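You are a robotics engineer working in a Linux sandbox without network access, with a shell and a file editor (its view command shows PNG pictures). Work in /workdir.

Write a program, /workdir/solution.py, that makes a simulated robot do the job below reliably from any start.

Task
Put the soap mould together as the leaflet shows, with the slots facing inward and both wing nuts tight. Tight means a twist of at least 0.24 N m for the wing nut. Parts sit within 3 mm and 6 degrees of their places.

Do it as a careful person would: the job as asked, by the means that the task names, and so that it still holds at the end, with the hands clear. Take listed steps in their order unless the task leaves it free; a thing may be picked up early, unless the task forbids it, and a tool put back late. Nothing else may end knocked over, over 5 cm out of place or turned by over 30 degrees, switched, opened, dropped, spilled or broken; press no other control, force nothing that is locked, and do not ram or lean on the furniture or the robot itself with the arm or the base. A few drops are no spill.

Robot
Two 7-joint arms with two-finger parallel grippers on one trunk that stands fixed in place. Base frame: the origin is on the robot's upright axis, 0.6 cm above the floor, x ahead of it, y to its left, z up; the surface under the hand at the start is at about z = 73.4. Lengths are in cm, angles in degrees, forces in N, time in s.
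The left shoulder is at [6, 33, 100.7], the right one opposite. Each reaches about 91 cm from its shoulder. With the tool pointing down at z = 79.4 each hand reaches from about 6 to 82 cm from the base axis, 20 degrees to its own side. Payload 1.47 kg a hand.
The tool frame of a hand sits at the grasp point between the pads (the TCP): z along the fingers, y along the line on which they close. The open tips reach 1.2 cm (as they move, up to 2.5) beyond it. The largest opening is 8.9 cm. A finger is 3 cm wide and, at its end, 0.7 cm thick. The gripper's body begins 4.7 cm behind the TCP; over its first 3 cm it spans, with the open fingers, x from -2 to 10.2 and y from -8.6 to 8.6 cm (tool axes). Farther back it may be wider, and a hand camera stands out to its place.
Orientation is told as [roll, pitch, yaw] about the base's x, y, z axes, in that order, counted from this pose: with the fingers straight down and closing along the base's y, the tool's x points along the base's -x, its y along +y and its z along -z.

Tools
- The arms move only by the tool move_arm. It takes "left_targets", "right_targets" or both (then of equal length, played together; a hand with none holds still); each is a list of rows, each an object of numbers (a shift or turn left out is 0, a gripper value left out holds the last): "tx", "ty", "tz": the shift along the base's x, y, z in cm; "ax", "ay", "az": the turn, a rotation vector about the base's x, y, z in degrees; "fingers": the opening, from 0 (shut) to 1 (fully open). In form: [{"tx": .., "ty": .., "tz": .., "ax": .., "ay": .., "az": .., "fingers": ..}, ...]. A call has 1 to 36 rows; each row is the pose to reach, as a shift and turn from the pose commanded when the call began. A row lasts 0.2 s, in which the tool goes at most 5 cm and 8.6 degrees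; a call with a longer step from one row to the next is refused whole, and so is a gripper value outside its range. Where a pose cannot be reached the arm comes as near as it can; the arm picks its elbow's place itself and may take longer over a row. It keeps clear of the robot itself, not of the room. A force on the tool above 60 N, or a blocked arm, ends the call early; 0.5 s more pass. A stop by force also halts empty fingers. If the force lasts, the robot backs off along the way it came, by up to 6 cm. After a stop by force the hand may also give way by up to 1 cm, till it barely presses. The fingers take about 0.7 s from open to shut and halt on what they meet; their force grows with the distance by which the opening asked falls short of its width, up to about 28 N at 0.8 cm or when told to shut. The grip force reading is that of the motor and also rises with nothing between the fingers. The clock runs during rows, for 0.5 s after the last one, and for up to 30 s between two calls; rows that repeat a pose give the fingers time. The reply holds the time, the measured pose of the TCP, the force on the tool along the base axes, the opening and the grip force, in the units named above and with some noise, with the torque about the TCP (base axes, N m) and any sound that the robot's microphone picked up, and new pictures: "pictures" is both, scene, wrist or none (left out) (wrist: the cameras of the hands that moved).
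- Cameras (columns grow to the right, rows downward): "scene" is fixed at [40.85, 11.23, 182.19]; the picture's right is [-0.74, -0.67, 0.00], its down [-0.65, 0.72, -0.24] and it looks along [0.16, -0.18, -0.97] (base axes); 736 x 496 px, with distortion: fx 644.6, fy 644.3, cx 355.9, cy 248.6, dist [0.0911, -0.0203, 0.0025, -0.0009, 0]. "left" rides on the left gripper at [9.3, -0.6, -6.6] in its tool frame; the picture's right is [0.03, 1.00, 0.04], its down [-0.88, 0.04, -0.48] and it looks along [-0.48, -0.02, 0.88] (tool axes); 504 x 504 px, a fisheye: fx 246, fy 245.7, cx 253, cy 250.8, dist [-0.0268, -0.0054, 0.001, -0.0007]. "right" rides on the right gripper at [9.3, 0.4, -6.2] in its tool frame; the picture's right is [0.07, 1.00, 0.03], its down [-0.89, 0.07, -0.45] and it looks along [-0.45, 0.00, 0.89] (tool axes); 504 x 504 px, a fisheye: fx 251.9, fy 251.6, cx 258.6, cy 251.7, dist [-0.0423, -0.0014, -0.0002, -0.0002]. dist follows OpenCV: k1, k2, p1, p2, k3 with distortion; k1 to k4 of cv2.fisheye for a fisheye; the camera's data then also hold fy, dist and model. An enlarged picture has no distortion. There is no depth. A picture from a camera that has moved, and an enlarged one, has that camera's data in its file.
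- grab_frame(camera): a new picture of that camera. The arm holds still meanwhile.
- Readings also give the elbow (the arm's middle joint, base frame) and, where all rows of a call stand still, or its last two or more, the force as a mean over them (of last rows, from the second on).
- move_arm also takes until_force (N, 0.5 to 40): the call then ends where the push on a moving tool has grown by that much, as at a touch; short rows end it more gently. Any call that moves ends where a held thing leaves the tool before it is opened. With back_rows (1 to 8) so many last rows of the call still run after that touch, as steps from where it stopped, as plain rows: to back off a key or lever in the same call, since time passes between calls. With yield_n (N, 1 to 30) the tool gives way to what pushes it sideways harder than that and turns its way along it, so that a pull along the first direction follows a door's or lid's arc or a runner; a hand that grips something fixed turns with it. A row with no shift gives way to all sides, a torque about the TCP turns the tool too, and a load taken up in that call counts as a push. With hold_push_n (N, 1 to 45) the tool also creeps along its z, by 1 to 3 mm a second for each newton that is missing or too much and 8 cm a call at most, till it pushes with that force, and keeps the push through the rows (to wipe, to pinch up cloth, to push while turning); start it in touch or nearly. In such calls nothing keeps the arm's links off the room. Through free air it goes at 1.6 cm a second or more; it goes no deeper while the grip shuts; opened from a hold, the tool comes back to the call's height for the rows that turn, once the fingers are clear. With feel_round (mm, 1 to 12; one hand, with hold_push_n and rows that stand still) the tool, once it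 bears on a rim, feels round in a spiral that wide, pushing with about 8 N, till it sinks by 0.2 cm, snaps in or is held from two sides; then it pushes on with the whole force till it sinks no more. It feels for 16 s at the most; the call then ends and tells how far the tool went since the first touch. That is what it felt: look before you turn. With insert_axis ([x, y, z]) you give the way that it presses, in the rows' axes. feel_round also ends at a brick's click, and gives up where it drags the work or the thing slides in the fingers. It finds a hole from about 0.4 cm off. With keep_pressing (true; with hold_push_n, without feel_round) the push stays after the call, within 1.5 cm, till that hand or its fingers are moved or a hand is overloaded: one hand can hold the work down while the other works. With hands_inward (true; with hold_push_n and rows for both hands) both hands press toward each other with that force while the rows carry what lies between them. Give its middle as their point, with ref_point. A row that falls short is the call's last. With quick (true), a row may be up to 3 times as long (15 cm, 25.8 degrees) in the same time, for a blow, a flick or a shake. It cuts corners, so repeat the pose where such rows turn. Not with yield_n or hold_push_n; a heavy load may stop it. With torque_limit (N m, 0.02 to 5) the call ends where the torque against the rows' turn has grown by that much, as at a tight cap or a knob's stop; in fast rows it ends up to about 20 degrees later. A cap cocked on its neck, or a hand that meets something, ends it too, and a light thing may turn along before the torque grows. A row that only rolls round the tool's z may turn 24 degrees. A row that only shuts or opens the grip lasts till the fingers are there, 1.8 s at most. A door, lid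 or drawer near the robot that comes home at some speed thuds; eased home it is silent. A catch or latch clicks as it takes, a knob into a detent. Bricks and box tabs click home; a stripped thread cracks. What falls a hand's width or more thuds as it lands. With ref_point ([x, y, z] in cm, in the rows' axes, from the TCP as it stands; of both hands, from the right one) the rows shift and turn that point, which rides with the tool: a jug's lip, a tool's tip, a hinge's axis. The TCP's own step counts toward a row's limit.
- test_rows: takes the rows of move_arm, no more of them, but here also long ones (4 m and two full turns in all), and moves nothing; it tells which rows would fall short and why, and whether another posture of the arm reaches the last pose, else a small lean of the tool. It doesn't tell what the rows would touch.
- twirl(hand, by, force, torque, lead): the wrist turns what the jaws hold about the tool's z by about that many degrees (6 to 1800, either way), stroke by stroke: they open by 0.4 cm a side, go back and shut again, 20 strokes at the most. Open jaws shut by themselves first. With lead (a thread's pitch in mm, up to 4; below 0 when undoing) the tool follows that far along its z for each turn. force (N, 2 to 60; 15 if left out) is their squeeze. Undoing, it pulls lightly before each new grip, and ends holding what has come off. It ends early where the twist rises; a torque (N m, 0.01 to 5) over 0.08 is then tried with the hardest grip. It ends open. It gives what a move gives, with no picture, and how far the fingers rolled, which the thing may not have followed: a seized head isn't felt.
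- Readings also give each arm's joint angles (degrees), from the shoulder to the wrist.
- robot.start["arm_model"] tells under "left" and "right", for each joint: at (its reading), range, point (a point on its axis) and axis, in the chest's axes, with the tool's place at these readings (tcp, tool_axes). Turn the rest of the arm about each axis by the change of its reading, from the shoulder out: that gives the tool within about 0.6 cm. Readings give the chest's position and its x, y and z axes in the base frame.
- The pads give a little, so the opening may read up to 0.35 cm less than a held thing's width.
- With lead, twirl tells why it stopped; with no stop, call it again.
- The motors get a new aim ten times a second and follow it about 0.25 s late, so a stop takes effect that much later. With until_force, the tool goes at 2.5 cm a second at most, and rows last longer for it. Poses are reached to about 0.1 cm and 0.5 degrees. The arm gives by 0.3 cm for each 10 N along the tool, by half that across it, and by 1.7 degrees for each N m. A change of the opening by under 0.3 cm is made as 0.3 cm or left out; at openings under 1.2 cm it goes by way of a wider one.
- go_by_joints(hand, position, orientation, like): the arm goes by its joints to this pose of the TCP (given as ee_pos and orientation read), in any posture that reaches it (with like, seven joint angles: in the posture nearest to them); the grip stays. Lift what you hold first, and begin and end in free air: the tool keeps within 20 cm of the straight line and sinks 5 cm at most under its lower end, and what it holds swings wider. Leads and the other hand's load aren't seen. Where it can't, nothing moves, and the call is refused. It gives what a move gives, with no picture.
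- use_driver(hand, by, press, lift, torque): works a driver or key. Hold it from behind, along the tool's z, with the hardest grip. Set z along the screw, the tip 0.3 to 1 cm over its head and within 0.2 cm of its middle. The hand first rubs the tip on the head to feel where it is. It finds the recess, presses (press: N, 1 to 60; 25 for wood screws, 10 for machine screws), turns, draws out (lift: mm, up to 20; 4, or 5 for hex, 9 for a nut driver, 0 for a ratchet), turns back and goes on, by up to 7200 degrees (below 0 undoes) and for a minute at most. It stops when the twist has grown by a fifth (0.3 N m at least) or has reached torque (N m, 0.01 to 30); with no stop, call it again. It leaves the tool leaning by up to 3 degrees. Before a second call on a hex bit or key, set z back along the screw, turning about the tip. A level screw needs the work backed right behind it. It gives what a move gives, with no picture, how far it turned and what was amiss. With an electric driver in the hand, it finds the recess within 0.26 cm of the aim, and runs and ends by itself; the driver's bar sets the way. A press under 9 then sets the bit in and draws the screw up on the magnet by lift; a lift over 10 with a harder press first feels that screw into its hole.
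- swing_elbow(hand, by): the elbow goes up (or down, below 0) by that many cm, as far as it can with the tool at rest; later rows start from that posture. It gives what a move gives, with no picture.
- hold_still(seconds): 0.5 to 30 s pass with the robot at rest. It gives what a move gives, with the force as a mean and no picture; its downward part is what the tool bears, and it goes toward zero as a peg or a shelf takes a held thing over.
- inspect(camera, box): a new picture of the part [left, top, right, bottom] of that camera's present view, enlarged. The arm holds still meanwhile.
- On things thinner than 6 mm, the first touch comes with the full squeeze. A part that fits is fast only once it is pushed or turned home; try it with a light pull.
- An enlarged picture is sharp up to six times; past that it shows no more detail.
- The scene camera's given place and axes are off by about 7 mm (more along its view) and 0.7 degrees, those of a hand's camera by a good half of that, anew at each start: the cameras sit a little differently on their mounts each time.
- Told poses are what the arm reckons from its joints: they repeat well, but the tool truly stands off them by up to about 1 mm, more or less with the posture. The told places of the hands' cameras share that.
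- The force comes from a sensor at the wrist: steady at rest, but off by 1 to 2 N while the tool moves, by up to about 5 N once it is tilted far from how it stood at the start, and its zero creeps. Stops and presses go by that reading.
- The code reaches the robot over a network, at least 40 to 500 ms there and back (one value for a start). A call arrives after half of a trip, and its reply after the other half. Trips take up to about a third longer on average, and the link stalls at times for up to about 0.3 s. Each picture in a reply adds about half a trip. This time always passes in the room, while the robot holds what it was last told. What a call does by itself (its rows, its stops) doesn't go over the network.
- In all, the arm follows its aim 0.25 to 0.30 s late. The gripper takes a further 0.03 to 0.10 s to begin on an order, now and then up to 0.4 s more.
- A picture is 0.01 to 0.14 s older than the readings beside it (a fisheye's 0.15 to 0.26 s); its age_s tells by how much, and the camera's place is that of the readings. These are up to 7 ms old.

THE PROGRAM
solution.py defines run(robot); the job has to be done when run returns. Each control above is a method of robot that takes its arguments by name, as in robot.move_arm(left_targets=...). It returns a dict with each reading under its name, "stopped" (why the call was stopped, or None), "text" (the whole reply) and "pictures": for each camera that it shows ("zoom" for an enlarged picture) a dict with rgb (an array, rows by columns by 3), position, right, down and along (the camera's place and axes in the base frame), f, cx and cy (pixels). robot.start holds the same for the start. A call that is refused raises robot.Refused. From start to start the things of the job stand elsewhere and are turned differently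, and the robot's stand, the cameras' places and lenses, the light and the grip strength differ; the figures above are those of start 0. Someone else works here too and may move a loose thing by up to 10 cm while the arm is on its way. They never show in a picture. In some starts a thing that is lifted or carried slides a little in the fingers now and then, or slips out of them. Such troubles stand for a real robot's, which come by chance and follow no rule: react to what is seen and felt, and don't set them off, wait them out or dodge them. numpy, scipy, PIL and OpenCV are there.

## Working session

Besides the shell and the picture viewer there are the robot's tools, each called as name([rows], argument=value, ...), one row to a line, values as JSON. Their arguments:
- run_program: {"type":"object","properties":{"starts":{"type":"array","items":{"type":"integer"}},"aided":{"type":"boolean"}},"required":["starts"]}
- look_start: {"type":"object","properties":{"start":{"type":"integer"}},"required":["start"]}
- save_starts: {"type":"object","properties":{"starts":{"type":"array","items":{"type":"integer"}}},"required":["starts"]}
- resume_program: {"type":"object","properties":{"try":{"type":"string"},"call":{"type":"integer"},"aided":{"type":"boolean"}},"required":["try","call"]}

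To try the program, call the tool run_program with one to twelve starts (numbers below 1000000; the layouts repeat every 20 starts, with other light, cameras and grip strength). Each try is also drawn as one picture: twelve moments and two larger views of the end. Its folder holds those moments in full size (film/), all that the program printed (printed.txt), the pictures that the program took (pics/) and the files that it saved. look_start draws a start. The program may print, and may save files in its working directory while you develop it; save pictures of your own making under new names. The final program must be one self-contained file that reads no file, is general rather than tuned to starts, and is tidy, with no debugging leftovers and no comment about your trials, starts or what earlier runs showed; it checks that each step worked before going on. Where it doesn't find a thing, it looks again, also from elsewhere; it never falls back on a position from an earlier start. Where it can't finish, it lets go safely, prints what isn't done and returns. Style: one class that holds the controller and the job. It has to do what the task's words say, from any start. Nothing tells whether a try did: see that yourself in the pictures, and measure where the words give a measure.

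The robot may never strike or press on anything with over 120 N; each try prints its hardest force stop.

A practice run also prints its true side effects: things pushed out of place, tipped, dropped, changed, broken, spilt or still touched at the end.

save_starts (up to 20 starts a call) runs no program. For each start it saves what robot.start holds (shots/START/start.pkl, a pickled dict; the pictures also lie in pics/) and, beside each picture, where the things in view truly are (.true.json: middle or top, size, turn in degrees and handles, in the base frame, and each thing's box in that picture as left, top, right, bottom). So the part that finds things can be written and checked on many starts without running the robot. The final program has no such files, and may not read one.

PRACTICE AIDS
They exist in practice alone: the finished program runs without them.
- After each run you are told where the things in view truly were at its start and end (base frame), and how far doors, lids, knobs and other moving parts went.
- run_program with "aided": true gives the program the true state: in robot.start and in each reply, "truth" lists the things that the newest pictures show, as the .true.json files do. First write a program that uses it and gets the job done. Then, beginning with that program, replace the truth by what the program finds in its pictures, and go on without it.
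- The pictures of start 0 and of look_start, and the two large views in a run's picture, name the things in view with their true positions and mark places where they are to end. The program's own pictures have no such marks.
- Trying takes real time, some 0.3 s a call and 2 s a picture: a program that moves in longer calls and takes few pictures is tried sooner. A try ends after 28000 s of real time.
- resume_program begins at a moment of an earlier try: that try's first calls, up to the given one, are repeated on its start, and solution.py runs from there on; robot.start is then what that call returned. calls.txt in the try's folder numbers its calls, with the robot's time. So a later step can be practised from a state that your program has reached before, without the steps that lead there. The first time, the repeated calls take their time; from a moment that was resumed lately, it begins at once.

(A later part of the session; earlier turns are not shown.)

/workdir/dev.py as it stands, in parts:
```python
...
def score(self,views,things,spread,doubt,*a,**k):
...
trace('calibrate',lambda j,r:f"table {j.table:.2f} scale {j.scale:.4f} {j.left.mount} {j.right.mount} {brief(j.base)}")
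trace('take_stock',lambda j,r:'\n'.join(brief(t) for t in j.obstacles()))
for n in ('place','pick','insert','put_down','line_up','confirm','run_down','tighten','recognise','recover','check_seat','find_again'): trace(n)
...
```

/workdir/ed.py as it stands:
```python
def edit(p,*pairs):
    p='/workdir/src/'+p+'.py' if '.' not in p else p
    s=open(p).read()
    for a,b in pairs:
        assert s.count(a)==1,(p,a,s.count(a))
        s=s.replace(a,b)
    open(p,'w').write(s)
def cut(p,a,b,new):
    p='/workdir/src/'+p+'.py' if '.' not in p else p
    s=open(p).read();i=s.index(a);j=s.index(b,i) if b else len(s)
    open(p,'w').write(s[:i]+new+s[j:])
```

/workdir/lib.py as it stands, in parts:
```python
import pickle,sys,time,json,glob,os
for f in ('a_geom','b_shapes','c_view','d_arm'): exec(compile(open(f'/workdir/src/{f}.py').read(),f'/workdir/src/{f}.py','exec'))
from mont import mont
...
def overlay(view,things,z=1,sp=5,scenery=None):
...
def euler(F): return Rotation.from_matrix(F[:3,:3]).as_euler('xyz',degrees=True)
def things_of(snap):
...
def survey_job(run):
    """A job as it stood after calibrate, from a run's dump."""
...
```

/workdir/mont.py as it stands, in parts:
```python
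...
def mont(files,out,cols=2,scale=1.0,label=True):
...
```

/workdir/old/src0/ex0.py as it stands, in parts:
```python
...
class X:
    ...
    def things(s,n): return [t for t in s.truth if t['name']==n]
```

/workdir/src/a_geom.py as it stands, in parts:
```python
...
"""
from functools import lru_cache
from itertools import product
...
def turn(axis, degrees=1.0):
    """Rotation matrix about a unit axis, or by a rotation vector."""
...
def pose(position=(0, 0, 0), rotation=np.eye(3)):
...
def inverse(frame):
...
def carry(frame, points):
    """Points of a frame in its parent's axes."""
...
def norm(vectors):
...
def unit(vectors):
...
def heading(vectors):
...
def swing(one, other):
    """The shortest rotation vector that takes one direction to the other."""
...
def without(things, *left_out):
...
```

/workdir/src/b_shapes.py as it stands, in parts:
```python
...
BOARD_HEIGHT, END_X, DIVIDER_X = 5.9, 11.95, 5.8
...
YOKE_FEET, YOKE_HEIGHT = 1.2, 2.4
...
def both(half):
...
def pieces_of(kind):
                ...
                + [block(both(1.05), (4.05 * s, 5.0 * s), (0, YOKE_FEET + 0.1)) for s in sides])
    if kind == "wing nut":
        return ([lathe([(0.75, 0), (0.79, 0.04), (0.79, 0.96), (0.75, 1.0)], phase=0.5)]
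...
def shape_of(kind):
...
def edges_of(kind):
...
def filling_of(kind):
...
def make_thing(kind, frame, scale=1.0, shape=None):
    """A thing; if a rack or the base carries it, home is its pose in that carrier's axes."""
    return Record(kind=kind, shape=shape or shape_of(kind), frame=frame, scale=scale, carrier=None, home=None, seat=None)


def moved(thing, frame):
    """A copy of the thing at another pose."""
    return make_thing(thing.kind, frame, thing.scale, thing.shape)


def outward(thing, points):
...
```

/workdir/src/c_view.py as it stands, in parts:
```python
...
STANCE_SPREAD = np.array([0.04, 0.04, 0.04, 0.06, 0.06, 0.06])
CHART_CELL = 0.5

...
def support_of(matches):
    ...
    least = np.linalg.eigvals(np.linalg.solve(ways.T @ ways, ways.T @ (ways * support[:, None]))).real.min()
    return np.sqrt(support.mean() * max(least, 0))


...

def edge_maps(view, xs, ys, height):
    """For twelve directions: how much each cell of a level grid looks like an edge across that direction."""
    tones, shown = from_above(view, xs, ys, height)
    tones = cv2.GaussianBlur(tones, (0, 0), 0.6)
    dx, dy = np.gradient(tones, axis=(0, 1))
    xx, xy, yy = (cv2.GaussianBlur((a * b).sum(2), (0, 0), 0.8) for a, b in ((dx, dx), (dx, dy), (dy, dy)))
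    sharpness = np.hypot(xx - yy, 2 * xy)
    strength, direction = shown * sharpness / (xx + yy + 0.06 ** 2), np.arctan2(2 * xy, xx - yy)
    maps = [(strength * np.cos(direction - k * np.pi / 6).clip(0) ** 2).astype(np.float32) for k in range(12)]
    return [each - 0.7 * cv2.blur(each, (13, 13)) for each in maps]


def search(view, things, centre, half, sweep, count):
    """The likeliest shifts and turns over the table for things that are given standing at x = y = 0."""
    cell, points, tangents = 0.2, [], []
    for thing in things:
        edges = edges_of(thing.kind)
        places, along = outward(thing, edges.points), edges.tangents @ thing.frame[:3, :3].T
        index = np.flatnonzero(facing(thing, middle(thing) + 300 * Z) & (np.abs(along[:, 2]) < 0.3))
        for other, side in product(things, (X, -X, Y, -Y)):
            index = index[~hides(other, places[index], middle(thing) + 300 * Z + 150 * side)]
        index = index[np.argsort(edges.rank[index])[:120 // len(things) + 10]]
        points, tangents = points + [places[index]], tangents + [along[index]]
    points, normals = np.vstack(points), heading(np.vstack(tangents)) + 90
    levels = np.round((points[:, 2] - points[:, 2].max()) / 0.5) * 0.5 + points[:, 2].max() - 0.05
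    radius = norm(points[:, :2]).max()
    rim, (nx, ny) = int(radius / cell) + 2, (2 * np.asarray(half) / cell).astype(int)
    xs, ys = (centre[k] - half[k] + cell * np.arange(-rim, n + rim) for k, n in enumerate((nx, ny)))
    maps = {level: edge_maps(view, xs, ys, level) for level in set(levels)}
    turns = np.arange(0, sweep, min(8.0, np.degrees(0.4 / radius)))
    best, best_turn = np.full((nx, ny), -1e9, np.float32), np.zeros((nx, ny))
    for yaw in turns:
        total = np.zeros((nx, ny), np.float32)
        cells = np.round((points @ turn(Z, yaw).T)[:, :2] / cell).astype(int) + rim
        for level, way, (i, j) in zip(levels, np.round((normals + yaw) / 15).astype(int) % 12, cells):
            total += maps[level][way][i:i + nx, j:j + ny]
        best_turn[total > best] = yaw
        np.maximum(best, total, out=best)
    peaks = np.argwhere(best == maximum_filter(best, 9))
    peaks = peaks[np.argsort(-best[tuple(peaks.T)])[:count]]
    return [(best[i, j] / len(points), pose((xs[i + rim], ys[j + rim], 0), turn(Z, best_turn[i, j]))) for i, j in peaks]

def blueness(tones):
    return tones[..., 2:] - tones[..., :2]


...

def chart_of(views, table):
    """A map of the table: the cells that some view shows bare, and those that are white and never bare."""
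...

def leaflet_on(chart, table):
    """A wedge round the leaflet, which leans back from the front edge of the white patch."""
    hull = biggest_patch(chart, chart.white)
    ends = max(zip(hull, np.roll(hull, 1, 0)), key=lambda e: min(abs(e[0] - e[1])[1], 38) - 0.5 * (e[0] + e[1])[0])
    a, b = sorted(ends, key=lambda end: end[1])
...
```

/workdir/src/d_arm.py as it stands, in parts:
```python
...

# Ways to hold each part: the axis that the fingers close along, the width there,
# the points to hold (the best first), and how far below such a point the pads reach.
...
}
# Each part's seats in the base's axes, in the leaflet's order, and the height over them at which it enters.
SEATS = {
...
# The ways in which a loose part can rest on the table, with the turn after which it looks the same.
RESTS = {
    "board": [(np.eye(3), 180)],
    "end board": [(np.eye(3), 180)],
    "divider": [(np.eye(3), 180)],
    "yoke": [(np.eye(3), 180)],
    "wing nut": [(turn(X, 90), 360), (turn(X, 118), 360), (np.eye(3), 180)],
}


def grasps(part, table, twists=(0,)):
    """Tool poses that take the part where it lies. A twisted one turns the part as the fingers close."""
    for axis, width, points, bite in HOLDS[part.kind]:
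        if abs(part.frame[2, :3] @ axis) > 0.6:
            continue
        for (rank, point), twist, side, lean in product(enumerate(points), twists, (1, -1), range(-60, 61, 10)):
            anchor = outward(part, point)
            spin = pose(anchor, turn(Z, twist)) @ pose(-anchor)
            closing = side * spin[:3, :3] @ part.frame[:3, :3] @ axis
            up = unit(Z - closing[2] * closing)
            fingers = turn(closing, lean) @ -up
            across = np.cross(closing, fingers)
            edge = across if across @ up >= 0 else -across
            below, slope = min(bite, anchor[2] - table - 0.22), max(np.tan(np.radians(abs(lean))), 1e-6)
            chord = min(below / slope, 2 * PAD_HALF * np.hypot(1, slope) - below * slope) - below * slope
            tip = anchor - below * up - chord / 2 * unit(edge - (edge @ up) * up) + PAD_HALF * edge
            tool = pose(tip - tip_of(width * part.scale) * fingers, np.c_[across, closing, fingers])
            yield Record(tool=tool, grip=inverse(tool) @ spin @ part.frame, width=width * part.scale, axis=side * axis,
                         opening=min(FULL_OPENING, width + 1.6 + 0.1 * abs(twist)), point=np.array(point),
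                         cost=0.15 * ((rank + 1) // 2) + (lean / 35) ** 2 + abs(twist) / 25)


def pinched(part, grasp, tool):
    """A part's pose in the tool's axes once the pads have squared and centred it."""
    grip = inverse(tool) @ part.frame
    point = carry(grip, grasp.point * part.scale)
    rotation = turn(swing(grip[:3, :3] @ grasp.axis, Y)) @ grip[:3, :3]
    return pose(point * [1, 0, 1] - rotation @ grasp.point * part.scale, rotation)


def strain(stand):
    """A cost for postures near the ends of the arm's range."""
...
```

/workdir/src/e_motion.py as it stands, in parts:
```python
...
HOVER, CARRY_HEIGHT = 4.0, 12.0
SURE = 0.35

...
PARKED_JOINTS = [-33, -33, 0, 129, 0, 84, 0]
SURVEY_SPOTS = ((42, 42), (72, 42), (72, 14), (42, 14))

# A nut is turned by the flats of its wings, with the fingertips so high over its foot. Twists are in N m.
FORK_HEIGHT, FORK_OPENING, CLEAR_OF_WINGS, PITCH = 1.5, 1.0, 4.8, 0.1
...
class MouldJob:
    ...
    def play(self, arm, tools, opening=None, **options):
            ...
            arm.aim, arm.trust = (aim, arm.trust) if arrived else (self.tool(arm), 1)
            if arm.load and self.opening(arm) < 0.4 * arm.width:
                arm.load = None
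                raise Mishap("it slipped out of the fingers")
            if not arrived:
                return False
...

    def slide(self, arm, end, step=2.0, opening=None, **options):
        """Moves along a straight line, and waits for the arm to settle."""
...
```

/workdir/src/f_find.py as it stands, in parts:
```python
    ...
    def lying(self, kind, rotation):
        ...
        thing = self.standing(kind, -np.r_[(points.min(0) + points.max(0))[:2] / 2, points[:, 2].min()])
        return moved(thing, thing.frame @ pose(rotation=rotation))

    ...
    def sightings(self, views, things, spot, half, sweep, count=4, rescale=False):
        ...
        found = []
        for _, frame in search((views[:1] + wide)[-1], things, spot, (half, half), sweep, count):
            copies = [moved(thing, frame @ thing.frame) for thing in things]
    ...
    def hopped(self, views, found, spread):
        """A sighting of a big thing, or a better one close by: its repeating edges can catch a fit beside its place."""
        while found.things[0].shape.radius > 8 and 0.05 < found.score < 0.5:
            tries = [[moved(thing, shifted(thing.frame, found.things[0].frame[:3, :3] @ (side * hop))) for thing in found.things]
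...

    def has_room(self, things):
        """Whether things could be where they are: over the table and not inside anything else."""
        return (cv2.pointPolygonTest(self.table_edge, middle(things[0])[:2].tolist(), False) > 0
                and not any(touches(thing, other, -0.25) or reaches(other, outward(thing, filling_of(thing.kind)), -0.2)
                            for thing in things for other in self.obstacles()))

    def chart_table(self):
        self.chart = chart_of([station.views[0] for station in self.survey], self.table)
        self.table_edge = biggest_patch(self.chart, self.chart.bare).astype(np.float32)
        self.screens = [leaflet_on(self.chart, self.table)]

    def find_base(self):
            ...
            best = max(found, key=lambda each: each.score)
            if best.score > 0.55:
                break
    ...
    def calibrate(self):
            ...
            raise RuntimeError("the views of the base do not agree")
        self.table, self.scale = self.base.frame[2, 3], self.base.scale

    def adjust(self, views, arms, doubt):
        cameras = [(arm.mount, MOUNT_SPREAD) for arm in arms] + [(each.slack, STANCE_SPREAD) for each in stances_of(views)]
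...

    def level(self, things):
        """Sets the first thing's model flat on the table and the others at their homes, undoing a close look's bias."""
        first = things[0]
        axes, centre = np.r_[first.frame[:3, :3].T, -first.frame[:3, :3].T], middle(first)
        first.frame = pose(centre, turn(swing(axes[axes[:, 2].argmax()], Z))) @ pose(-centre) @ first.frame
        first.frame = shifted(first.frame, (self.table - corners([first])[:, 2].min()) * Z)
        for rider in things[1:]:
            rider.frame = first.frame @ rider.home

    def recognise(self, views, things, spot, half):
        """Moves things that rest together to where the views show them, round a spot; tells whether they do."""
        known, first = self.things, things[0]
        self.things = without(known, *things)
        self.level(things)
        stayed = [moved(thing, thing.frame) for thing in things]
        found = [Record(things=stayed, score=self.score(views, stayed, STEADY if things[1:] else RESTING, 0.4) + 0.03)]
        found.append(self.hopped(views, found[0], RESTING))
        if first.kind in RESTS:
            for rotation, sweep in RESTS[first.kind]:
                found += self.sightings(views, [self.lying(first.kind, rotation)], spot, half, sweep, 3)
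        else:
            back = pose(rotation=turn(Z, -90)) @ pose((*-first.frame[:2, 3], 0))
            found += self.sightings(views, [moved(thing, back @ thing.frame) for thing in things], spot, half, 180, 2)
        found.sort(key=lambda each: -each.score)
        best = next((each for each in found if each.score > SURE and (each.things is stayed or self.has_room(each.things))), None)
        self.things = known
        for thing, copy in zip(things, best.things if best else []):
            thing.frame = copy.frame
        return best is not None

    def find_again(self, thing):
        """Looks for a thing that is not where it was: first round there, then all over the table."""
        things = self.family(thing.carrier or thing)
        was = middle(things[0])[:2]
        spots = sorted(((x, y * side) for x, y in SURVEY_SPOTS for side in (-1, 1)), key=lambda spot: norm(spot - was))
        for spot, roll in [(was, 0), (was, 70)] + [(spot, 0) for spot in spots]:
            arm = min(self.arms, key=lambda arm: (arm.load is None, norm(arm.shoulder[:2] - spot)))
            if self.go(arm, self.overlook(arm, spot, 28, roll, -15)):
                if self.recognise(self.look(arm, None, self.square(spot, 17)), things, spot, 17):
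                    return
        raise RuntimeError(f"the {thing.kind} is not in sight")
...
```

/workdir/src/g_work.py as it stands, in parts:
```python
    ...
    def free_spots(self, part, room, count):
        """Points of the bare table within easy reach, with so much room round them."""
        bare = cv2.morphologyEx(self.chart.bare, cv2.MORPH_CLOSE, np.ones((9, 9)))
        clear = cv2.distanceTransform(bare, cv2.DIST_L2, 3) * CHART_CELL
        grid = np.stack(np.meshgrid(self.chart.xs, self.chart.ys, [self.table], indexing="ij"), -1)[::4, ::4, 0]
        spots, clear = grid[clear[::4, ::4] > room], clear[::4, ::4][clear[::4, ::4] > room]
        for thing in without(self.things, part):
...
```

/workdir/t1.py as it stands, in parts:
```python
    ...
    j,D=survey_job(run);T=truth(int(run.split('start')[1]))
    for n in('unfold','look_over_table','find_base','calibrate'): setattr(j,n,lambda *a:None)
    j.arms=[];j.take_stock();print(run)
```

View /workdir/v/a.png

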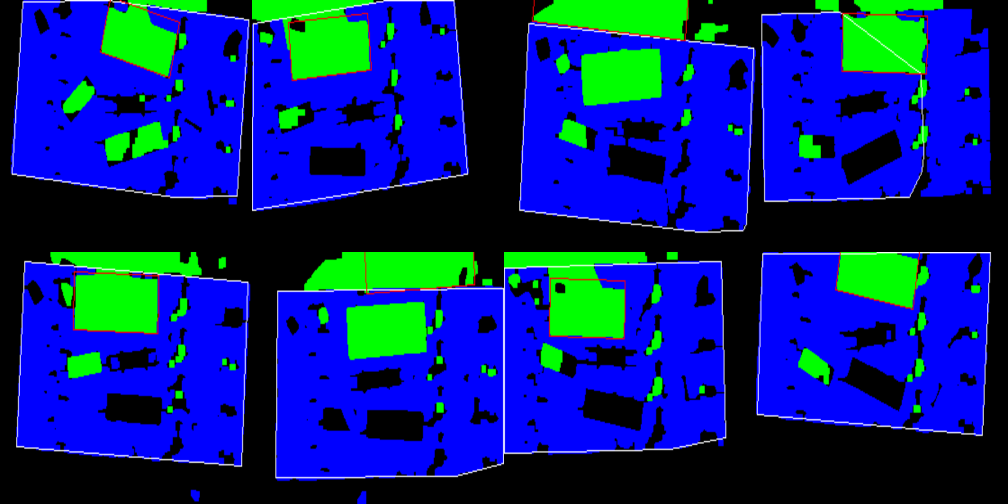

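```bash
cd /workdir && python3 - <<'EOF'
from ed import *
cut('c_view','def chart_of(','def leaflet_on(','''def morphed(mask, operation, size):
    return cv2.morphologyEx(mask.astype(np.uint8), operation, np.ones((size, size), np.uint8))


def biggest_patch(mask):
    """The convex outline of the biggest patch in a mask, as a contour."""
    contours = cv2.findContours(mask, cv2.RETR_EXTERNAL, cv2.CHAIN_APPROX_SIMPLE)[0]
    if not contours:
        raise RuntimeError("the table and the leaflet are not in sight")
    return cv2.approxPolyDP(cv2.convexHull(max(contours, key=cv2.contourArea)), 3, True)[:, 0]


def chart_of(views, table):
    """A map of the table: its outline, the leaflet's, and how much bare table lies round each cell."""
    xs, ys = np.arange(10, 108, CHART_CELL), np.arange(-70, 70, CHART_CELL)
    bare, white, inside = np.zeros((3, len(xs), len(ys)), np.uint8)
    for view in views:
        tones, shown = from_above(view, xs, ys, table)
        blue = shown & is_table(view, tones)
        if blue.any():
            bare |= blue
            white |= shown & (np.ptp(tones, axis=2) < 0.27) & (tones.mean(2) > np.median(tones[blue].mean(1)) + 0.1)
    white = morphed(morphed(white, cv2.MORPH_CLOSE, 5) > bare, cv2.MORPH_OPEN, 13)
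    bare = morphed(morphed(bare, cv2.MORPH_OPEN, 5), cv2.MORPH_CLOSE, 11)
    edge = biggest_patch(bare)
    cv2.fillConvexPoly(inside, edge, 1)
    room = cv2.distanceTransform(np.pad(bare & inside, 1), cv2.DIST_L2, 3)[1:-1, 1:-1] * CHART_CELL
    edge, leaflet = (np.c_[xs[cells[:, 1]], ys[cells[:, 0]]] for cells in (edge, biggest_patch(white & inside)))
    return Record(xs=xs, ys=ys, room=room, edge=edge.astype(np.float32), leaflet=leaflet)


''')
edit('c_view',("""    hull = biggest_patch(chart, chart.white)
""","""    hull = chart.leaflet
"""))
edit('f_find',("""        self.table_edge = biggest_patch(self.chart, self.chart.bare).astype(np.float32)
""",""),("self.table_edge,","self.chart.edge,"))
edit('g_work',("""        bare = cv2.morphologyEx(self.chart.bare, cv2.MORPH_CLOSE, np.ones((9, 9)))
        clear = cv2.distanceTransform(bare, cv2.DIST_L2, 3) * CHART_CELL
""","""        clear = self.chart.room[::4, ::4]
"""),("spots, clear = grid[clear[::4, ::4] > room], clear[::4, ::4][clear[::4, ::4] > room]","spots, clear = grid[clear > room], clear[clear > room]"))
EOF
cat > t2.py <<'EOF'
exec(open('/workdir/lib.py').read())
ims=[]
for r in sys.argv[1:]:
    j,D=survey_job(r)
    c=np.dstack([(j.chart.room*18+60*(j.chart.room>0)).clip(0,255).astype(np.uint8)]*3).copy()
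    px=lambda P:np.round((P[:,:2]-[10,-70])*2).astype(np.int32)[:,::-1].copy()
    cv2.polylines(c,[px(j.chart.edge)],True,(0,255,0));cv2.polylines(c,[cv2.convexHull(px(corners(j.screens)))],True,(0,0,255))
    ims.append(cv2.resize(c[::-1,::-1],(504,504)))
mont(ims,'v/a.png',4,.4)
EOF
sed -i "s/'find_base','calibrate'/'find_base','feel_base','calibrate'/" t1.py
python3 t2.py runs/020_start{1,2,4,5,6,7,13,14}; export OMP_NUM_THREADS=1; python3 t1.py runs/020_start{6,5} & python3 t1.py runs/020_start{7,2}; wait
```

```text
board 0.61/0.2/0 x0.02 7s | plate 0.66/0.2/0 x0.01 5s | yoke 0.66/0.0/-0 0.68/0.1/-0 x0.08 2s | wing  0.78/0.1/90 0.73/0.0/90 x0.24 4s | runs/020_start6
board 0.53/2.7/1 x0.05 7s | plate 0.57/0.2/0 x0.05 7s | yoke 0.62/0.2/-0 0.69/0.2/0 x0.00 2s | wing  0.70/0.2/90 0.69/0.2/90 x0.28 4s | runs/020_start5
board 0.58/0.0/0 x0.04 7s | plate 0.61/0.1/-0 x0.01 6s | yoke 0.64/0.1/-0 0.62/0.0/0 x0.08 1s | wing  0.70/0.0/90 0.67/12.2/-0 x0.58 4s | runs/020_start7
board 0.61/0.2/0 x0.08 8s | plate 0.65/0.3/0 x0.01 6s | yoke 0.71/0.1/0 0.66/0.0/0 x0.00 2s | wing  0.72/0.2/90 0.65/0.1/90 x0.40 4s | runs/020_start2
```

View /workdir/v/a.png

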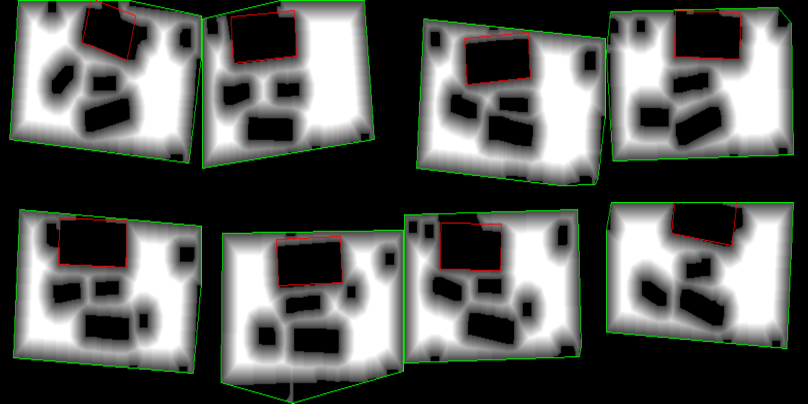

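```bash
cd /workdir && cat > t3.py <<'EOF'
exec(open('/workdir/lib.py').read())
ims=[]
for r in ('runs/020_start7','runs/020_start2'):
    j,D=survey_job(r);j.things=[t for t in things_of(next(e for e in D['events'] if e['name']=='take_stock')['after']) if t.kind!='wing nut']
    F=[(e,st) for st in j.survey for R,sw in RESTS['wing nut'] for e in j.sightings(st.views,[j.lying('wing nut',R)],st.spot,18,sw)]
    F=[x for x in sorted(F,key=lambda x:-x[0].score) if x[0].score>.3 and j.has_room(x[0].things)][:8]
    for e,st in F:
        t=e.things[0];v=[v for v in st.views if shows(v.lens,project(v.lens,eye_of(v.stance),middle(t)))]
        if not v: continue
        v=v[-1];u=(project(v.lens,eye_of(v.stance),middle(t))*4).astype(int)
        im=np.pad(overlay(v,[t],4),((126,126),(126,126),(0,0)))[u[1]:u[1]+252,u[0]:u[0]+252];im=cv2.resize(im,(504,504))
        cv2.putText(im,f'{e.score:.2f} {euler(t.frame)[0]:.0f} {middle(t)[:2].round()}',(3,34),0,1.1,(0,255,255),2);ims.append(im)
mont(ims,'v/a.png',6,.36)
EOF
python3 t3.py
```

```text
(no output)
```

View /workdir/v/a.png

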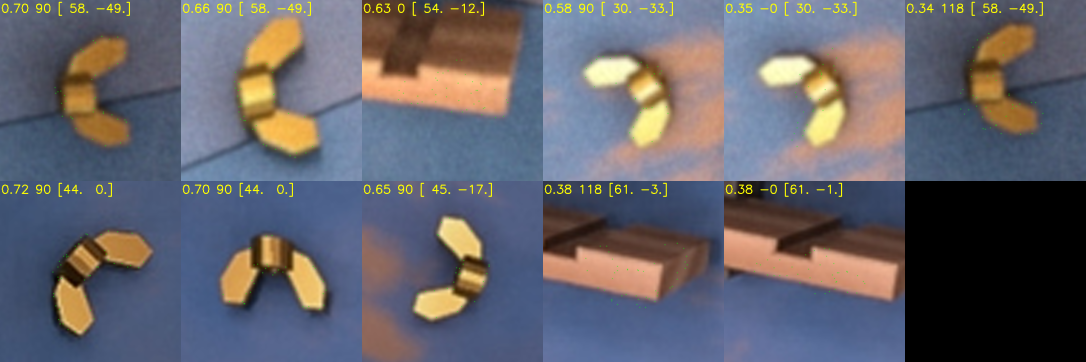

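```bash
cd /workdir && python3 - <<'EOF'
from ed import *
edit('c_view',("""    return np.sqrt(support.mean() * max(least, 0))""","""    return np.sqrt(support.mean() * max(least, 0)) * min(1, len(support) / 30)"""))
cut('c_view','def edge_maps(','def blueness(','''def edge_maps(view, xs, ys, height):
    """For twelve directions: how much each cell of a level grid looks like an edge across that direction."""
    tones, shown = from_above(view, xs, ys, height)
    tones = cv2.GaussianBlur(tones, (0, 0), 0.6)
    dx, dy = np.gradient(tones, axis=(0, 1))
    xx, xy, yy = (cv2.GaussianBlur((a * b).sum(2), (0, 0), 0.8) for a, b in ((dx, dx), (dx, dy), (dy, dy)))
    sharpness = np.hypot(xx - yy, 2 * xy)
    strength, direction = shown * sharpness / (xx + yy + 0.06 ** 2), np.arctan2(2 * xy, xx - yy)
    return np.array([strength * np.cos(direction - k * np.pi / 6).clip(0) ** 2 for k in range(12)], np.float32)


def standing_out(maps):
    return np.array([each - 0.7 * cv2.blur(each, (13, 13)) for each in maps])


def sketch(view, things):
    """A view like this one that shows nothing but the edges of known things."""
    lines = np.zeros(view.tones.shape, np.float32)
    for thing in things:
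        points = outward(thing, outline(view, thing, things, 0.1)[0])
        columns, rows = np.round(project(view.lens, eye_of(view.stance), points)).astype(int).T
        lines[rows, columns] = 4
    return Record(lens=view.lens, stance=view.stance, tones=cv2.GaussianBlur(lines, (0, 0), 1.2))


def top_edges(thing, things, steepest):
    """Places and tangents, in no order, of a thing's edges that show from well above."""
    edges = edges_of(thing.kind)
    places, along = outward(thing, edges.points), edges.tangents @ thing.frame[:3, :3].T
    index = np.flatnonzero(facing(thing, middle(thing) + 300 * Z) & (np.abs(along[:, 2]) < steepest))
    for other, side in product(things, (X, -X, Y, -Y)):
        index = index[~hides(other, places[index], middle(thing) + 300 * Z + 120 * side)]
    return np.c_[places, along][index[np.argsort(edges.rank[index])]]


def stamp(edges, yaw):
    """The direction and the cell that each edge point falls on after a turn about the vertical."""
    ways = np.round((heading(edges[:, 3:]) + 90 + yaw) / 15) % 12
    return np.c_[ways, np.round(edges[:, :3] @ turn(Z, yaw)[:2].T / SEARCH_CELL)].astype(int).tolist()


def search_grid(centre, half, radius):
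    """A square grid with a rim for things of that radius, and the turns to try for them."""
    rim, size = int(radius / SEARCH_CELL) + 2, int(2 * half / SEARCH_CELL)
    xs, ys = (start - half + SEARCH_CELL * np.arange(-rim, size + rim) for start in centre[:2])
    return xs, ys, rim, size


def search(view, things, centre, half, sweep, count):
    """The likeliest shifts and turns over the table for things that are given standing at x = y = 0."""
    edges = np.vstack([top_edges(thing, things, 0.5)[:120 // len(things) + 10] for thing in things])
    levels = np.round((edges[:, 2] - edges[:, 2].max()) / 0.5) * 0.5 + edges[:, 2].max() - 0.05
    radius = norm(edges[:, :2]).max()
    xs, ys, rim, size = search_grid(centre, half, radius)
    maps = {level: standing_out(edge_maps(view, xs, ys, level)) for level in set(levels)}
    best, best_turn = np.full((size, size), -1e9, np.float32), np.zeros((size, size))
    for yaw in np.arange(0, sweep, min(8.0, np.degrees(0.4 / radius))):
        total = np.zeros((size, size), np.float32)
        for level, (way, i, j) in zip(levels, stamp(edges, yaw)):
            total += maps[level][way, rim + i:rim + i + size, rim + j:rim + j + size]
        best_turn[total > best] = yaw
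        np.maximum(best, total, out=best)
    peaks = np.argwhere(best == maximum_filter(best, 9))
    peaks = peaks[np.argsort(-best[tuple(peaks.T)])[:count]]
    return [pose((xs[i + rim], ys[j + rim], 0), turn(Z, best_turn[i, j])) for i, j in peaks]


def search_in_space(views, tilted, known, centre, half):
    """Copies of a thing at the shifts, turns and heights where edges that no known thing explains fit it best.

    The thing is given in many tilts, each touching the table at x = y = 0. The likeliest copies come first.
    """
    xs, ys, rim, size = search_grid(centre, half, 1.1 * tilted[0].shape.radius)
    table, sketches = corners(tilted[:1])[:, 2].min(), [sketch(view, known) for view in views]
    space = np.zeros((12, 50, len(xs), len(ys)), np.int16)
    for level in range(27):
        fresh = [edge_maps(view, xs, ys, table + level / 2) * (1 - 1.3 * edge_maps(drawn, xs, ys, table + level / 2)).clip(0.2)
                 for view, drawn in zip(views, sketches)]
        space[:, level] = 100 * standing_out(np.mean(fresh, axis=0))
    found = []
    for thing in tilted:
        edges = top_edges(thing, [thing], 0.8)
        worth, edges = len(edges) ** 0.3, edges[:50]
        levels = np.round(2 * (edges[:, 2] - table)).astype(int).clip(0, 33).tolist()
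        for yaw in np.arange(0, 360, min(12.0, np.degrees(0.6 / norm(edges[:, :2]).max()))):
            total = np.zeros((9, size, size), np.int16)
            for level, (way, i, j) in zip(levels, stamp(edges, yaw)):
                total += space[way, level:level + 17:2, rim + i:rim + i + size, rim + j:rim + j + size]
            lift, i, j = np.unravel_index(total.argmax(), total.shape)
            frame = pose((xs[i + rim], ys[j + rim], lift), turn(Z, yaw)) @ thing.frame
            found.append((worth * total[lift, i, j] / len(edges), moved(thing, frame)))
    return [thing for _, thing in sorted(found, key=lambda each: -each[0])]


''')
edit('c_view',("CHART_CELL = 0.5","SEARCH_CELL, CHART_CELL = 0.2, 0.5"),("A square grid with a rim for things of that radius, and the turns to try for them.","The lines of a square grid with a rim for things of that radius, the rim's cells and the square's."))
edit('b_shapes',('''    """A thing; if a rack or the base carries it, home is its pose in that carrier's axes."""
    return Record(kind=kind, shape=shape or shape_of(kind), frame=frame, scale=scale, carrier=None, home=None, seat=None)
''','''    """A thing. At rest it has the tilt and height of the pose rest or, on a carrier, the pose home in its axes."""
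    return Record(kind=kind, shape=shape or shape_of(kind), frame=frame, scale=scale, rest=frame,
                  carrier=None, home=None, seat=None)
'''),("    return make_thing(thing.kind, frame, thing.scale, thing.shape)","""    return Record(**{**vars(thing), "frame": frame})"""))
cut('d_arm','# Ways to hold each part',"# Each part's seats",'''# Ways to hold each part, the best first: the axis that the fingers close along, the width there,
# how far below the point held the pads reach, how far the hand may lean, and the points to hold.
HOLDS = {
    "board": [(Y, 1.2, 1.2, 60, [(x, 0, z) for z in (4.7, 1.2) for x in (0, -2.5, 2.5, -4.5, 4.5)]),
              (Z, BOARD_HEIGHT, 0.5, 20, [(x, 0, BOARD_HEIGHT / 2) for x in (-2.9, 2.9, -4.5, 4.5)])],
    "end board": [(X, 1.0, 0.7, 60, [(0, y, z) for z in (4.35, 0.65, 2.5) for y in (0, -2.15, 2.15)]),
                  (Y, 6.2, 0.6, 60, [(0, 0, z) for z in (2.5, 4.0, 1.0)]),
                  (Z, 5.0, 0.6, 30, [(0, y, 2.5) for y in (0, -2, 2)])],
    "divider": [(X, 0.3, 0.7, 60, [(0, 0, 6.0), (0, 0, 0.8)] + [(0, y, z) for z in (0.8, 2.5, 4.2) for y in both(2.3)]),
                (Y, 6.2, 0.6, 0, [(0, 0, z) for z in (2.5, 1.2, 3.8)]),
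                (Z, 6.8, 0.6, 0, [(0, 0, 3.4)])],
    "yoke": [(X, 2.2, 0.5, 60, [(0, y, 1.9) for y in (0, -1, 1)] + [(0, y, 0.7) for y in both(4.5)]),
             (Z, YOKE_HEIGHT, 0.7, 40, [(0, y, YOKE_HEIGHT / 2) for y in both(4.5)])],
    "wing nut": [(X, 3.74, 1.1, 60, [(0, 0, 1.7)]), (Y, 1.55, 0.3, 20, [(0, 0, 0.5)]), (Z, 2.15, 0.6, 10, [(0, 0, 1.08)])],
}
''')
cut('d_arm','RESTS = {','def pinched(','''RESTS = {
    "board": [(np.eye(3), 180), (turn(X, 90), 180), (turn(X, -90), 180)],
    "end board": [(np.eye(3), 180), (turn(Y, 90), 180), (turn(X, 90), 180)],
    "divider": [(np.eye(3), 180), (turn(Y, 90), 360)],
    "yoke": [(np.eye(3), 180), (turn(Y, 90), 360), (turn(Y, 180), 180)],
    "wing nut": [(turn(X, 90), 360), (turn(X, 118), 360), (np.eye(3), 180)],
}


def tilts_of(kind):
    """Rotations, evenly spread, for all the ways in which a part can be propped up that look different."""
    if kind == "board":
        return [turn(Y, pitch) @ turn(X, roll) for pitch in range(0, 26, 5) for roll in range(-90, 90, 18)]
    spiral = np.arange(80) + 0.5
    xs = spiral / len(spiral)
    ups = np.c_[xs, np.sqrt(1 - xs ** 2) * np.cos(2.4 * spiral), np.sqrt(1 - xs ** 2) * np.sin(2.4 * spiral)]
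    return [turn(swing(up, Z)) for up in np.r_[np.eye(3), ups] if kind != "end board" or up[2] >= 0]


def grasps(part, table, twists=(0,)):
    """Tool poses that take the part where it lies. A twisted one turns the part as the fingers close."""
    for way, (axis, width, bite, most, points) in enumerate(HOLDS[part.kind]):
        slant = abs(part.frame[2, :3] @ axis)
        if slant > 0.8:
            continue
        for (rank, point), twist, side, lean in product(enumerate(points), twists, (1, -1), range(-most, most + 1, 10)):
            anchor = outward(part, point)
            spin = pose(anchor, turn(Z, twist)) @ pose(-anchor)
            closing = side * spin[:3, :3] @ part.frame[:3, :3] @ axis
            up = unit(Z - closing[2] * closing)
            fingers = turn(closing, lean) @ -up
            across = np.cross(closing, fingers)
            edge = across if across @ up >= 0 else -across
            below = min(bite, max(anchor[2] - table - 0.22, 0.7 * (anchor[2] - table)))
            slope = max(np.tan(np.radians(abs(lean))), 1e-6)
            chord = min(below / slope, 2 * PAD_HALF * np.hypot(1, slope) - below * slope) - below * slope
            tip = anchor - below * up - chord / 2 * unit(edge - (edge @ up) * up) + PAD_HALF * edge
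            tool = pose(tip - tip_of(width * part.scale) * fingers, np.c_[across, closing, fingers])
            yield Record(tool=tool, grip=inverse(tool) @ spin @ part.frame, width=width * part.scale, axis=side * axis,
                         opening=min(FULL_OPENING, width + 1.6 + 0.1 * abs(twist)), point=np.array(point),
                         back=up @ tool[:3, :3], way=way,
                         cost=0.6 * way + 0.15 * ((rank + 1) // 2) + (lean / 35) ** 2 + abs(twist) / 25 + 2 * slant ** 2)


def backed(tool, grasp, distance):
    """The tool's pose so far back along the way by which it comes to a grasp."""
    return tool @ pose(distance * grasp.back)


def meetings(giving, taking, side, table):
    """Poses of a part in free air before the robot at which two hands, the giver from that side, have these grips."""
    first, second = inverse(giving), inverse(taking)
    across = carry(first, -HAND_LENGTH * Z) - carry(second, -HAND_LENGTH * Z)
    squared = pose(rotation=turn(swing(across, side * Y))) @ pose(-(first[:3, 3] + second[:3, 3]) / 2)
    return [pose((x, 0, table + 24), turn(X, bank) @ turn(Y, spin)) @ squared
            for x, bank, spin in product((42, 50), (0, -20, 20), range(0, 360, 15))]


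''')
edit('e_motion',("""            if arm.load and self.opening(arm) < 0.4 * arm.width:
                arm.load = None
                raise Mishap("it slipped out of the fingers")
""","""            self.check_grip(arm)
"""),("""    def slide(self, arm, end""","""    def check_grip(self, arm):
        if arm.load and self.opening(arm) < max(0.45 * arm.width, arm.width - 0.5):
            self.settle(arm)
            arm.width = self.opening(arm)
            if arm.width < 0.13:
                arm.load = None
            raise Mishap("it twisted in the fingers" if arm.load else "it slipped out of the fingers")

    def slide(self, arm, end"""),
("FELT = ","PROPPED = (1, 1, 1, 12, 12, 12)\nSEATED = (0.2, 0.2, 0.4, 3, 3, 5)\nFELT = "),
("SURVEY_SPOTS = ((42, 42), (72, 42), (72, 14), (42, 14))\n","SURVEY_SPOTS = ((42, 42), (72, 42), (72, 14), (42, 14))\nVIEWPOINTS = ((125, 12), (0, -5), (-125, 12), (-70, 5), (70, 5), (160, 25))\n"))
edit('f_find',("""        return moved(thing, thing.frame @ pose(rotation=rotation))""","""        return make_thing(kind, thing.frame @ pose(rotation=rotation), self.scale)"""),
("for _, frame in search((views[:1] + wide)[-1], things, spot, (half, half), sweep, count):","for frame in search((views[:1] + wide)[-1], things, spot, half, sweep, count):"),
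("""        self.table, self.scale = self.base.frame[2, 3], self.base.scale
""","""        self.table, self.scale = self.base.frame[2, 3], self.base.scale
        self.base.rest = pose(self.table * Z)
"""),
('''    def has_room(self, things):
        """Whether things could be where they are: over the table and not inside anything else."""
        return (cv2.pointPolygonTest(self.chart.edge, middle(things[0])[:2].tolist(), False) > 0
                and not any(touches(thing, other, -0.25) or reaches(other, outward(thing, filling_of(thing.kind)), -0.2)
''','''    def has_room(self, things, overlap=0.25):
        """Whether things could be where they are: over the table and not inside anything else."""
        return (cv2.pointPolygonTest(self.chart.edge, middle(things[0])[:2].tolist(), False) > 0
                and corners(things)[:, 2].min() > self.table - overlap - 0.2
                and not any(touches(thing, other, -overlap) or norm(middle(thing) - middle(other)) < 1 and thing.kind == other.kind
                            or reaches(other, outward(thing, filling_of(thing.kind)), 0.05 - overlap)
'''))
cut('f_find','    def level(self',None,'''    def level(self, things):
        """Gives the first thing its tilt and height at rest and the others their homes, undoing a close look's bias."""
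        first, centre = things[0], middle(things[0])
        righting = turn(swing(first.frame[:3, :3] @ first.rest[2, :3], Z))
        first.frame = pose((*centre[:2], middle(moved(first, first.rest))[2]), righting) @ pose(-centre) @ first.frame
        for rider in things[1:]:
            rider.frame = first.frame @ rider.home

    @contextmanager
    def missing(self, things):
        """For a while, things that are being looked for neither hide nor hinder anything."""
        self.things = without(self.things, *things)
        try:
            yield
        finally:
            self.things += things

    def adopt(self, things, found, least=SURE):
        """Moves things to the best of their sightings, if that is good enough."""
        best = max(found, key=lambda each: each.score, default=None)
        if best is None or best.score < least:
            return False
        for thing, copy in zip(things, best.things):
            thing.frame, thing.rest = copy.frame, copy.rest
        return True

    def resting(self, views, things, spot, half):
        """Sightings round a spot of things that rest together on the table."""
        first = things[0]
        if first.kind in RESTS:
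            ways = [([self.lying(first.kind, rotation)], sweep) for rotation, sweep in RESTS[first.kind]]
        else:
            back = pose(rotation=turn(Z, -90)) @ pose((*-first.frame[:2, 3], 0))
            ways = [([moved(thing, back @ thing.frame) for thing in things], 180)]
        return [each for models, sweep in ways for each in self.sightings(views, models, spot, half, sweep, 3)
                if each.score > 0.2 and self.has_room(each.things)]

    def propped(self, views, guesses):
        """Sightings of a part in any pose at all, from the first few guesses that differ and have room."""
        found, tried = [], []
        for guess in guesses:
            points = outward(guess, guess.shape.box)
            if len(tried) < 30 and all(norm(points - other).max() > 1.2 for other in tried) and self.has_room([guess], 0.7):
                tried.append(points)
                found.append(Record(things=[guess], score=self.score(views, [guess], PROPPED, 0.45)))
        found += [self.hopped(views, each, PROPPED) for each in sorted(found, key=lambda each: -each.score)[:2]]
        for each in found:
            each.things[0].rest = each.things[0].frame
        return [each for each in found if self.has_room(each.things)]

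    def recognise(self, views, things, half):
        """Moves things that rest together to where the views show them, about where they were; tells if they do."""
        self.level(things)
        with self.missing(things):
            stayed = [moved(thing, thing.frame) for thing in things]
            found = [Record(things=stayed, score=self.score(views, stayed, STEADY if things[1:] else RESTING, 0.4) + 0.03)]
            if found[0].score < CERTAIN:
                found += [self.hopped(views, found[0], RESTING)] + self.resting(views, things, middle(things[0]), half)
        return self.adopt(things, found)

    def views_round(self, spot, count):
        """Pairs of a whole and an enlarged view of a spot, from so many sides."""
        arm, pairs = min(self.arms, key=lambda arm: (arm.load is None, norm(arm.shoulder[:2] - spot[:2]))), []
        for roll, tilt in VIEWPOINTS:
            if len(pairs) < count and self.go(arm, self.overlook(arm, spot, 26, roll, tilt), None if arm.load else FULL_OPENING):
                pairs.append(self.look(arm, None, self.square(spot, 16)))
        return pairs

    def find_stray(self, part, pairs, spot):
        """Moves a loose part to where views from several sides show it, lying or propped up; tells if they do."""
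        views = [pair[part.kind != "board"] for pair in pairs]
        with self.missing([part]):
            for thing in [thing for thing in self.things if thing.carrier is None and norm(middle(thing) - spot) < 25]:
                self.recognise([pair[0] for pair in pairs], self.family(thing), 6)
            found = self.resting(views, [part], spot, 15)
            if not any(each.score > CERTAIN for each in found):
                guesses = [moved(each.things[0], each.things[0].frame) for each in found]
                guesses += [moved(part, goal.frame) for goal in self.seat_goals(part.kind)]
                tilted = [self.lying(part.kind, rotation) for rotation in tilts_of(part.kind)]
                found += self.propped(views, guesses + search_in_space(views, tilted, self.things, spot, 12)[:600])
        if not self.adopt([part], found):
            return False
        if part.kind == "board":
            face_slots(sum(pairs, []), part, self.obstacles())
        return True

    def find_again(self, thing):
        """Looks for a thing that is not where it was: first round there, then all over the table."""
        things = self.family(thing.carrier or thing)
        first, was = things[0], np.r_[middle(things[0])[:2], self.table]
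        pairs = self.views_round(was, 3) if first.kind in RESTS else []
        if pairs and self.find_stray(first, pairs, was):
            return
        spots = [np.array([x, y * side, self.table]) for x, y in SURVEY_SPOTS for side in (-1, 1)]
        for spot in sorted([was] + spots, key=lambda spot: norm(spot - was)):
            with self.missing(things):
                found = [each for pair in self.views_round(spot, 1) for each in self.resting(pair, things, spot, 20)]
            if self.adopt(things, found):
                return
        raise RuntimeError(f"a {thing.kind} is not in sight")

    def confirm(self, arm, part, point):
        """Looks at a resting part from close by and corrects its pose; tells whether it is there."""
        views, things = self.look(arm, None, self.near(part, point, 7)), self.family(part.carrier or part)
        if not self.recognise(views, things, 11):
            return False
        if part.kind == "board":
            face_slots(views, part, self.obstacles())
        return part.carrier is None or self.score(views, [part], SLOTTED, 0.1) > SURE
''')
edit('a_geom',("from functools import","from contextlib import contextmanager\nfrom functools import"))
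edit('e_motion',("SURE = 0.35","SURE, CERTAIN = 0.35, 0.52"))
edit('f_find',("0.05 < found.score < 0.5:","0.05 < found.score < CERTAIN:"),("if best.score > 0.55:","if best.score > CERTAIN:"))
EOF
```

```text
(no output)
```

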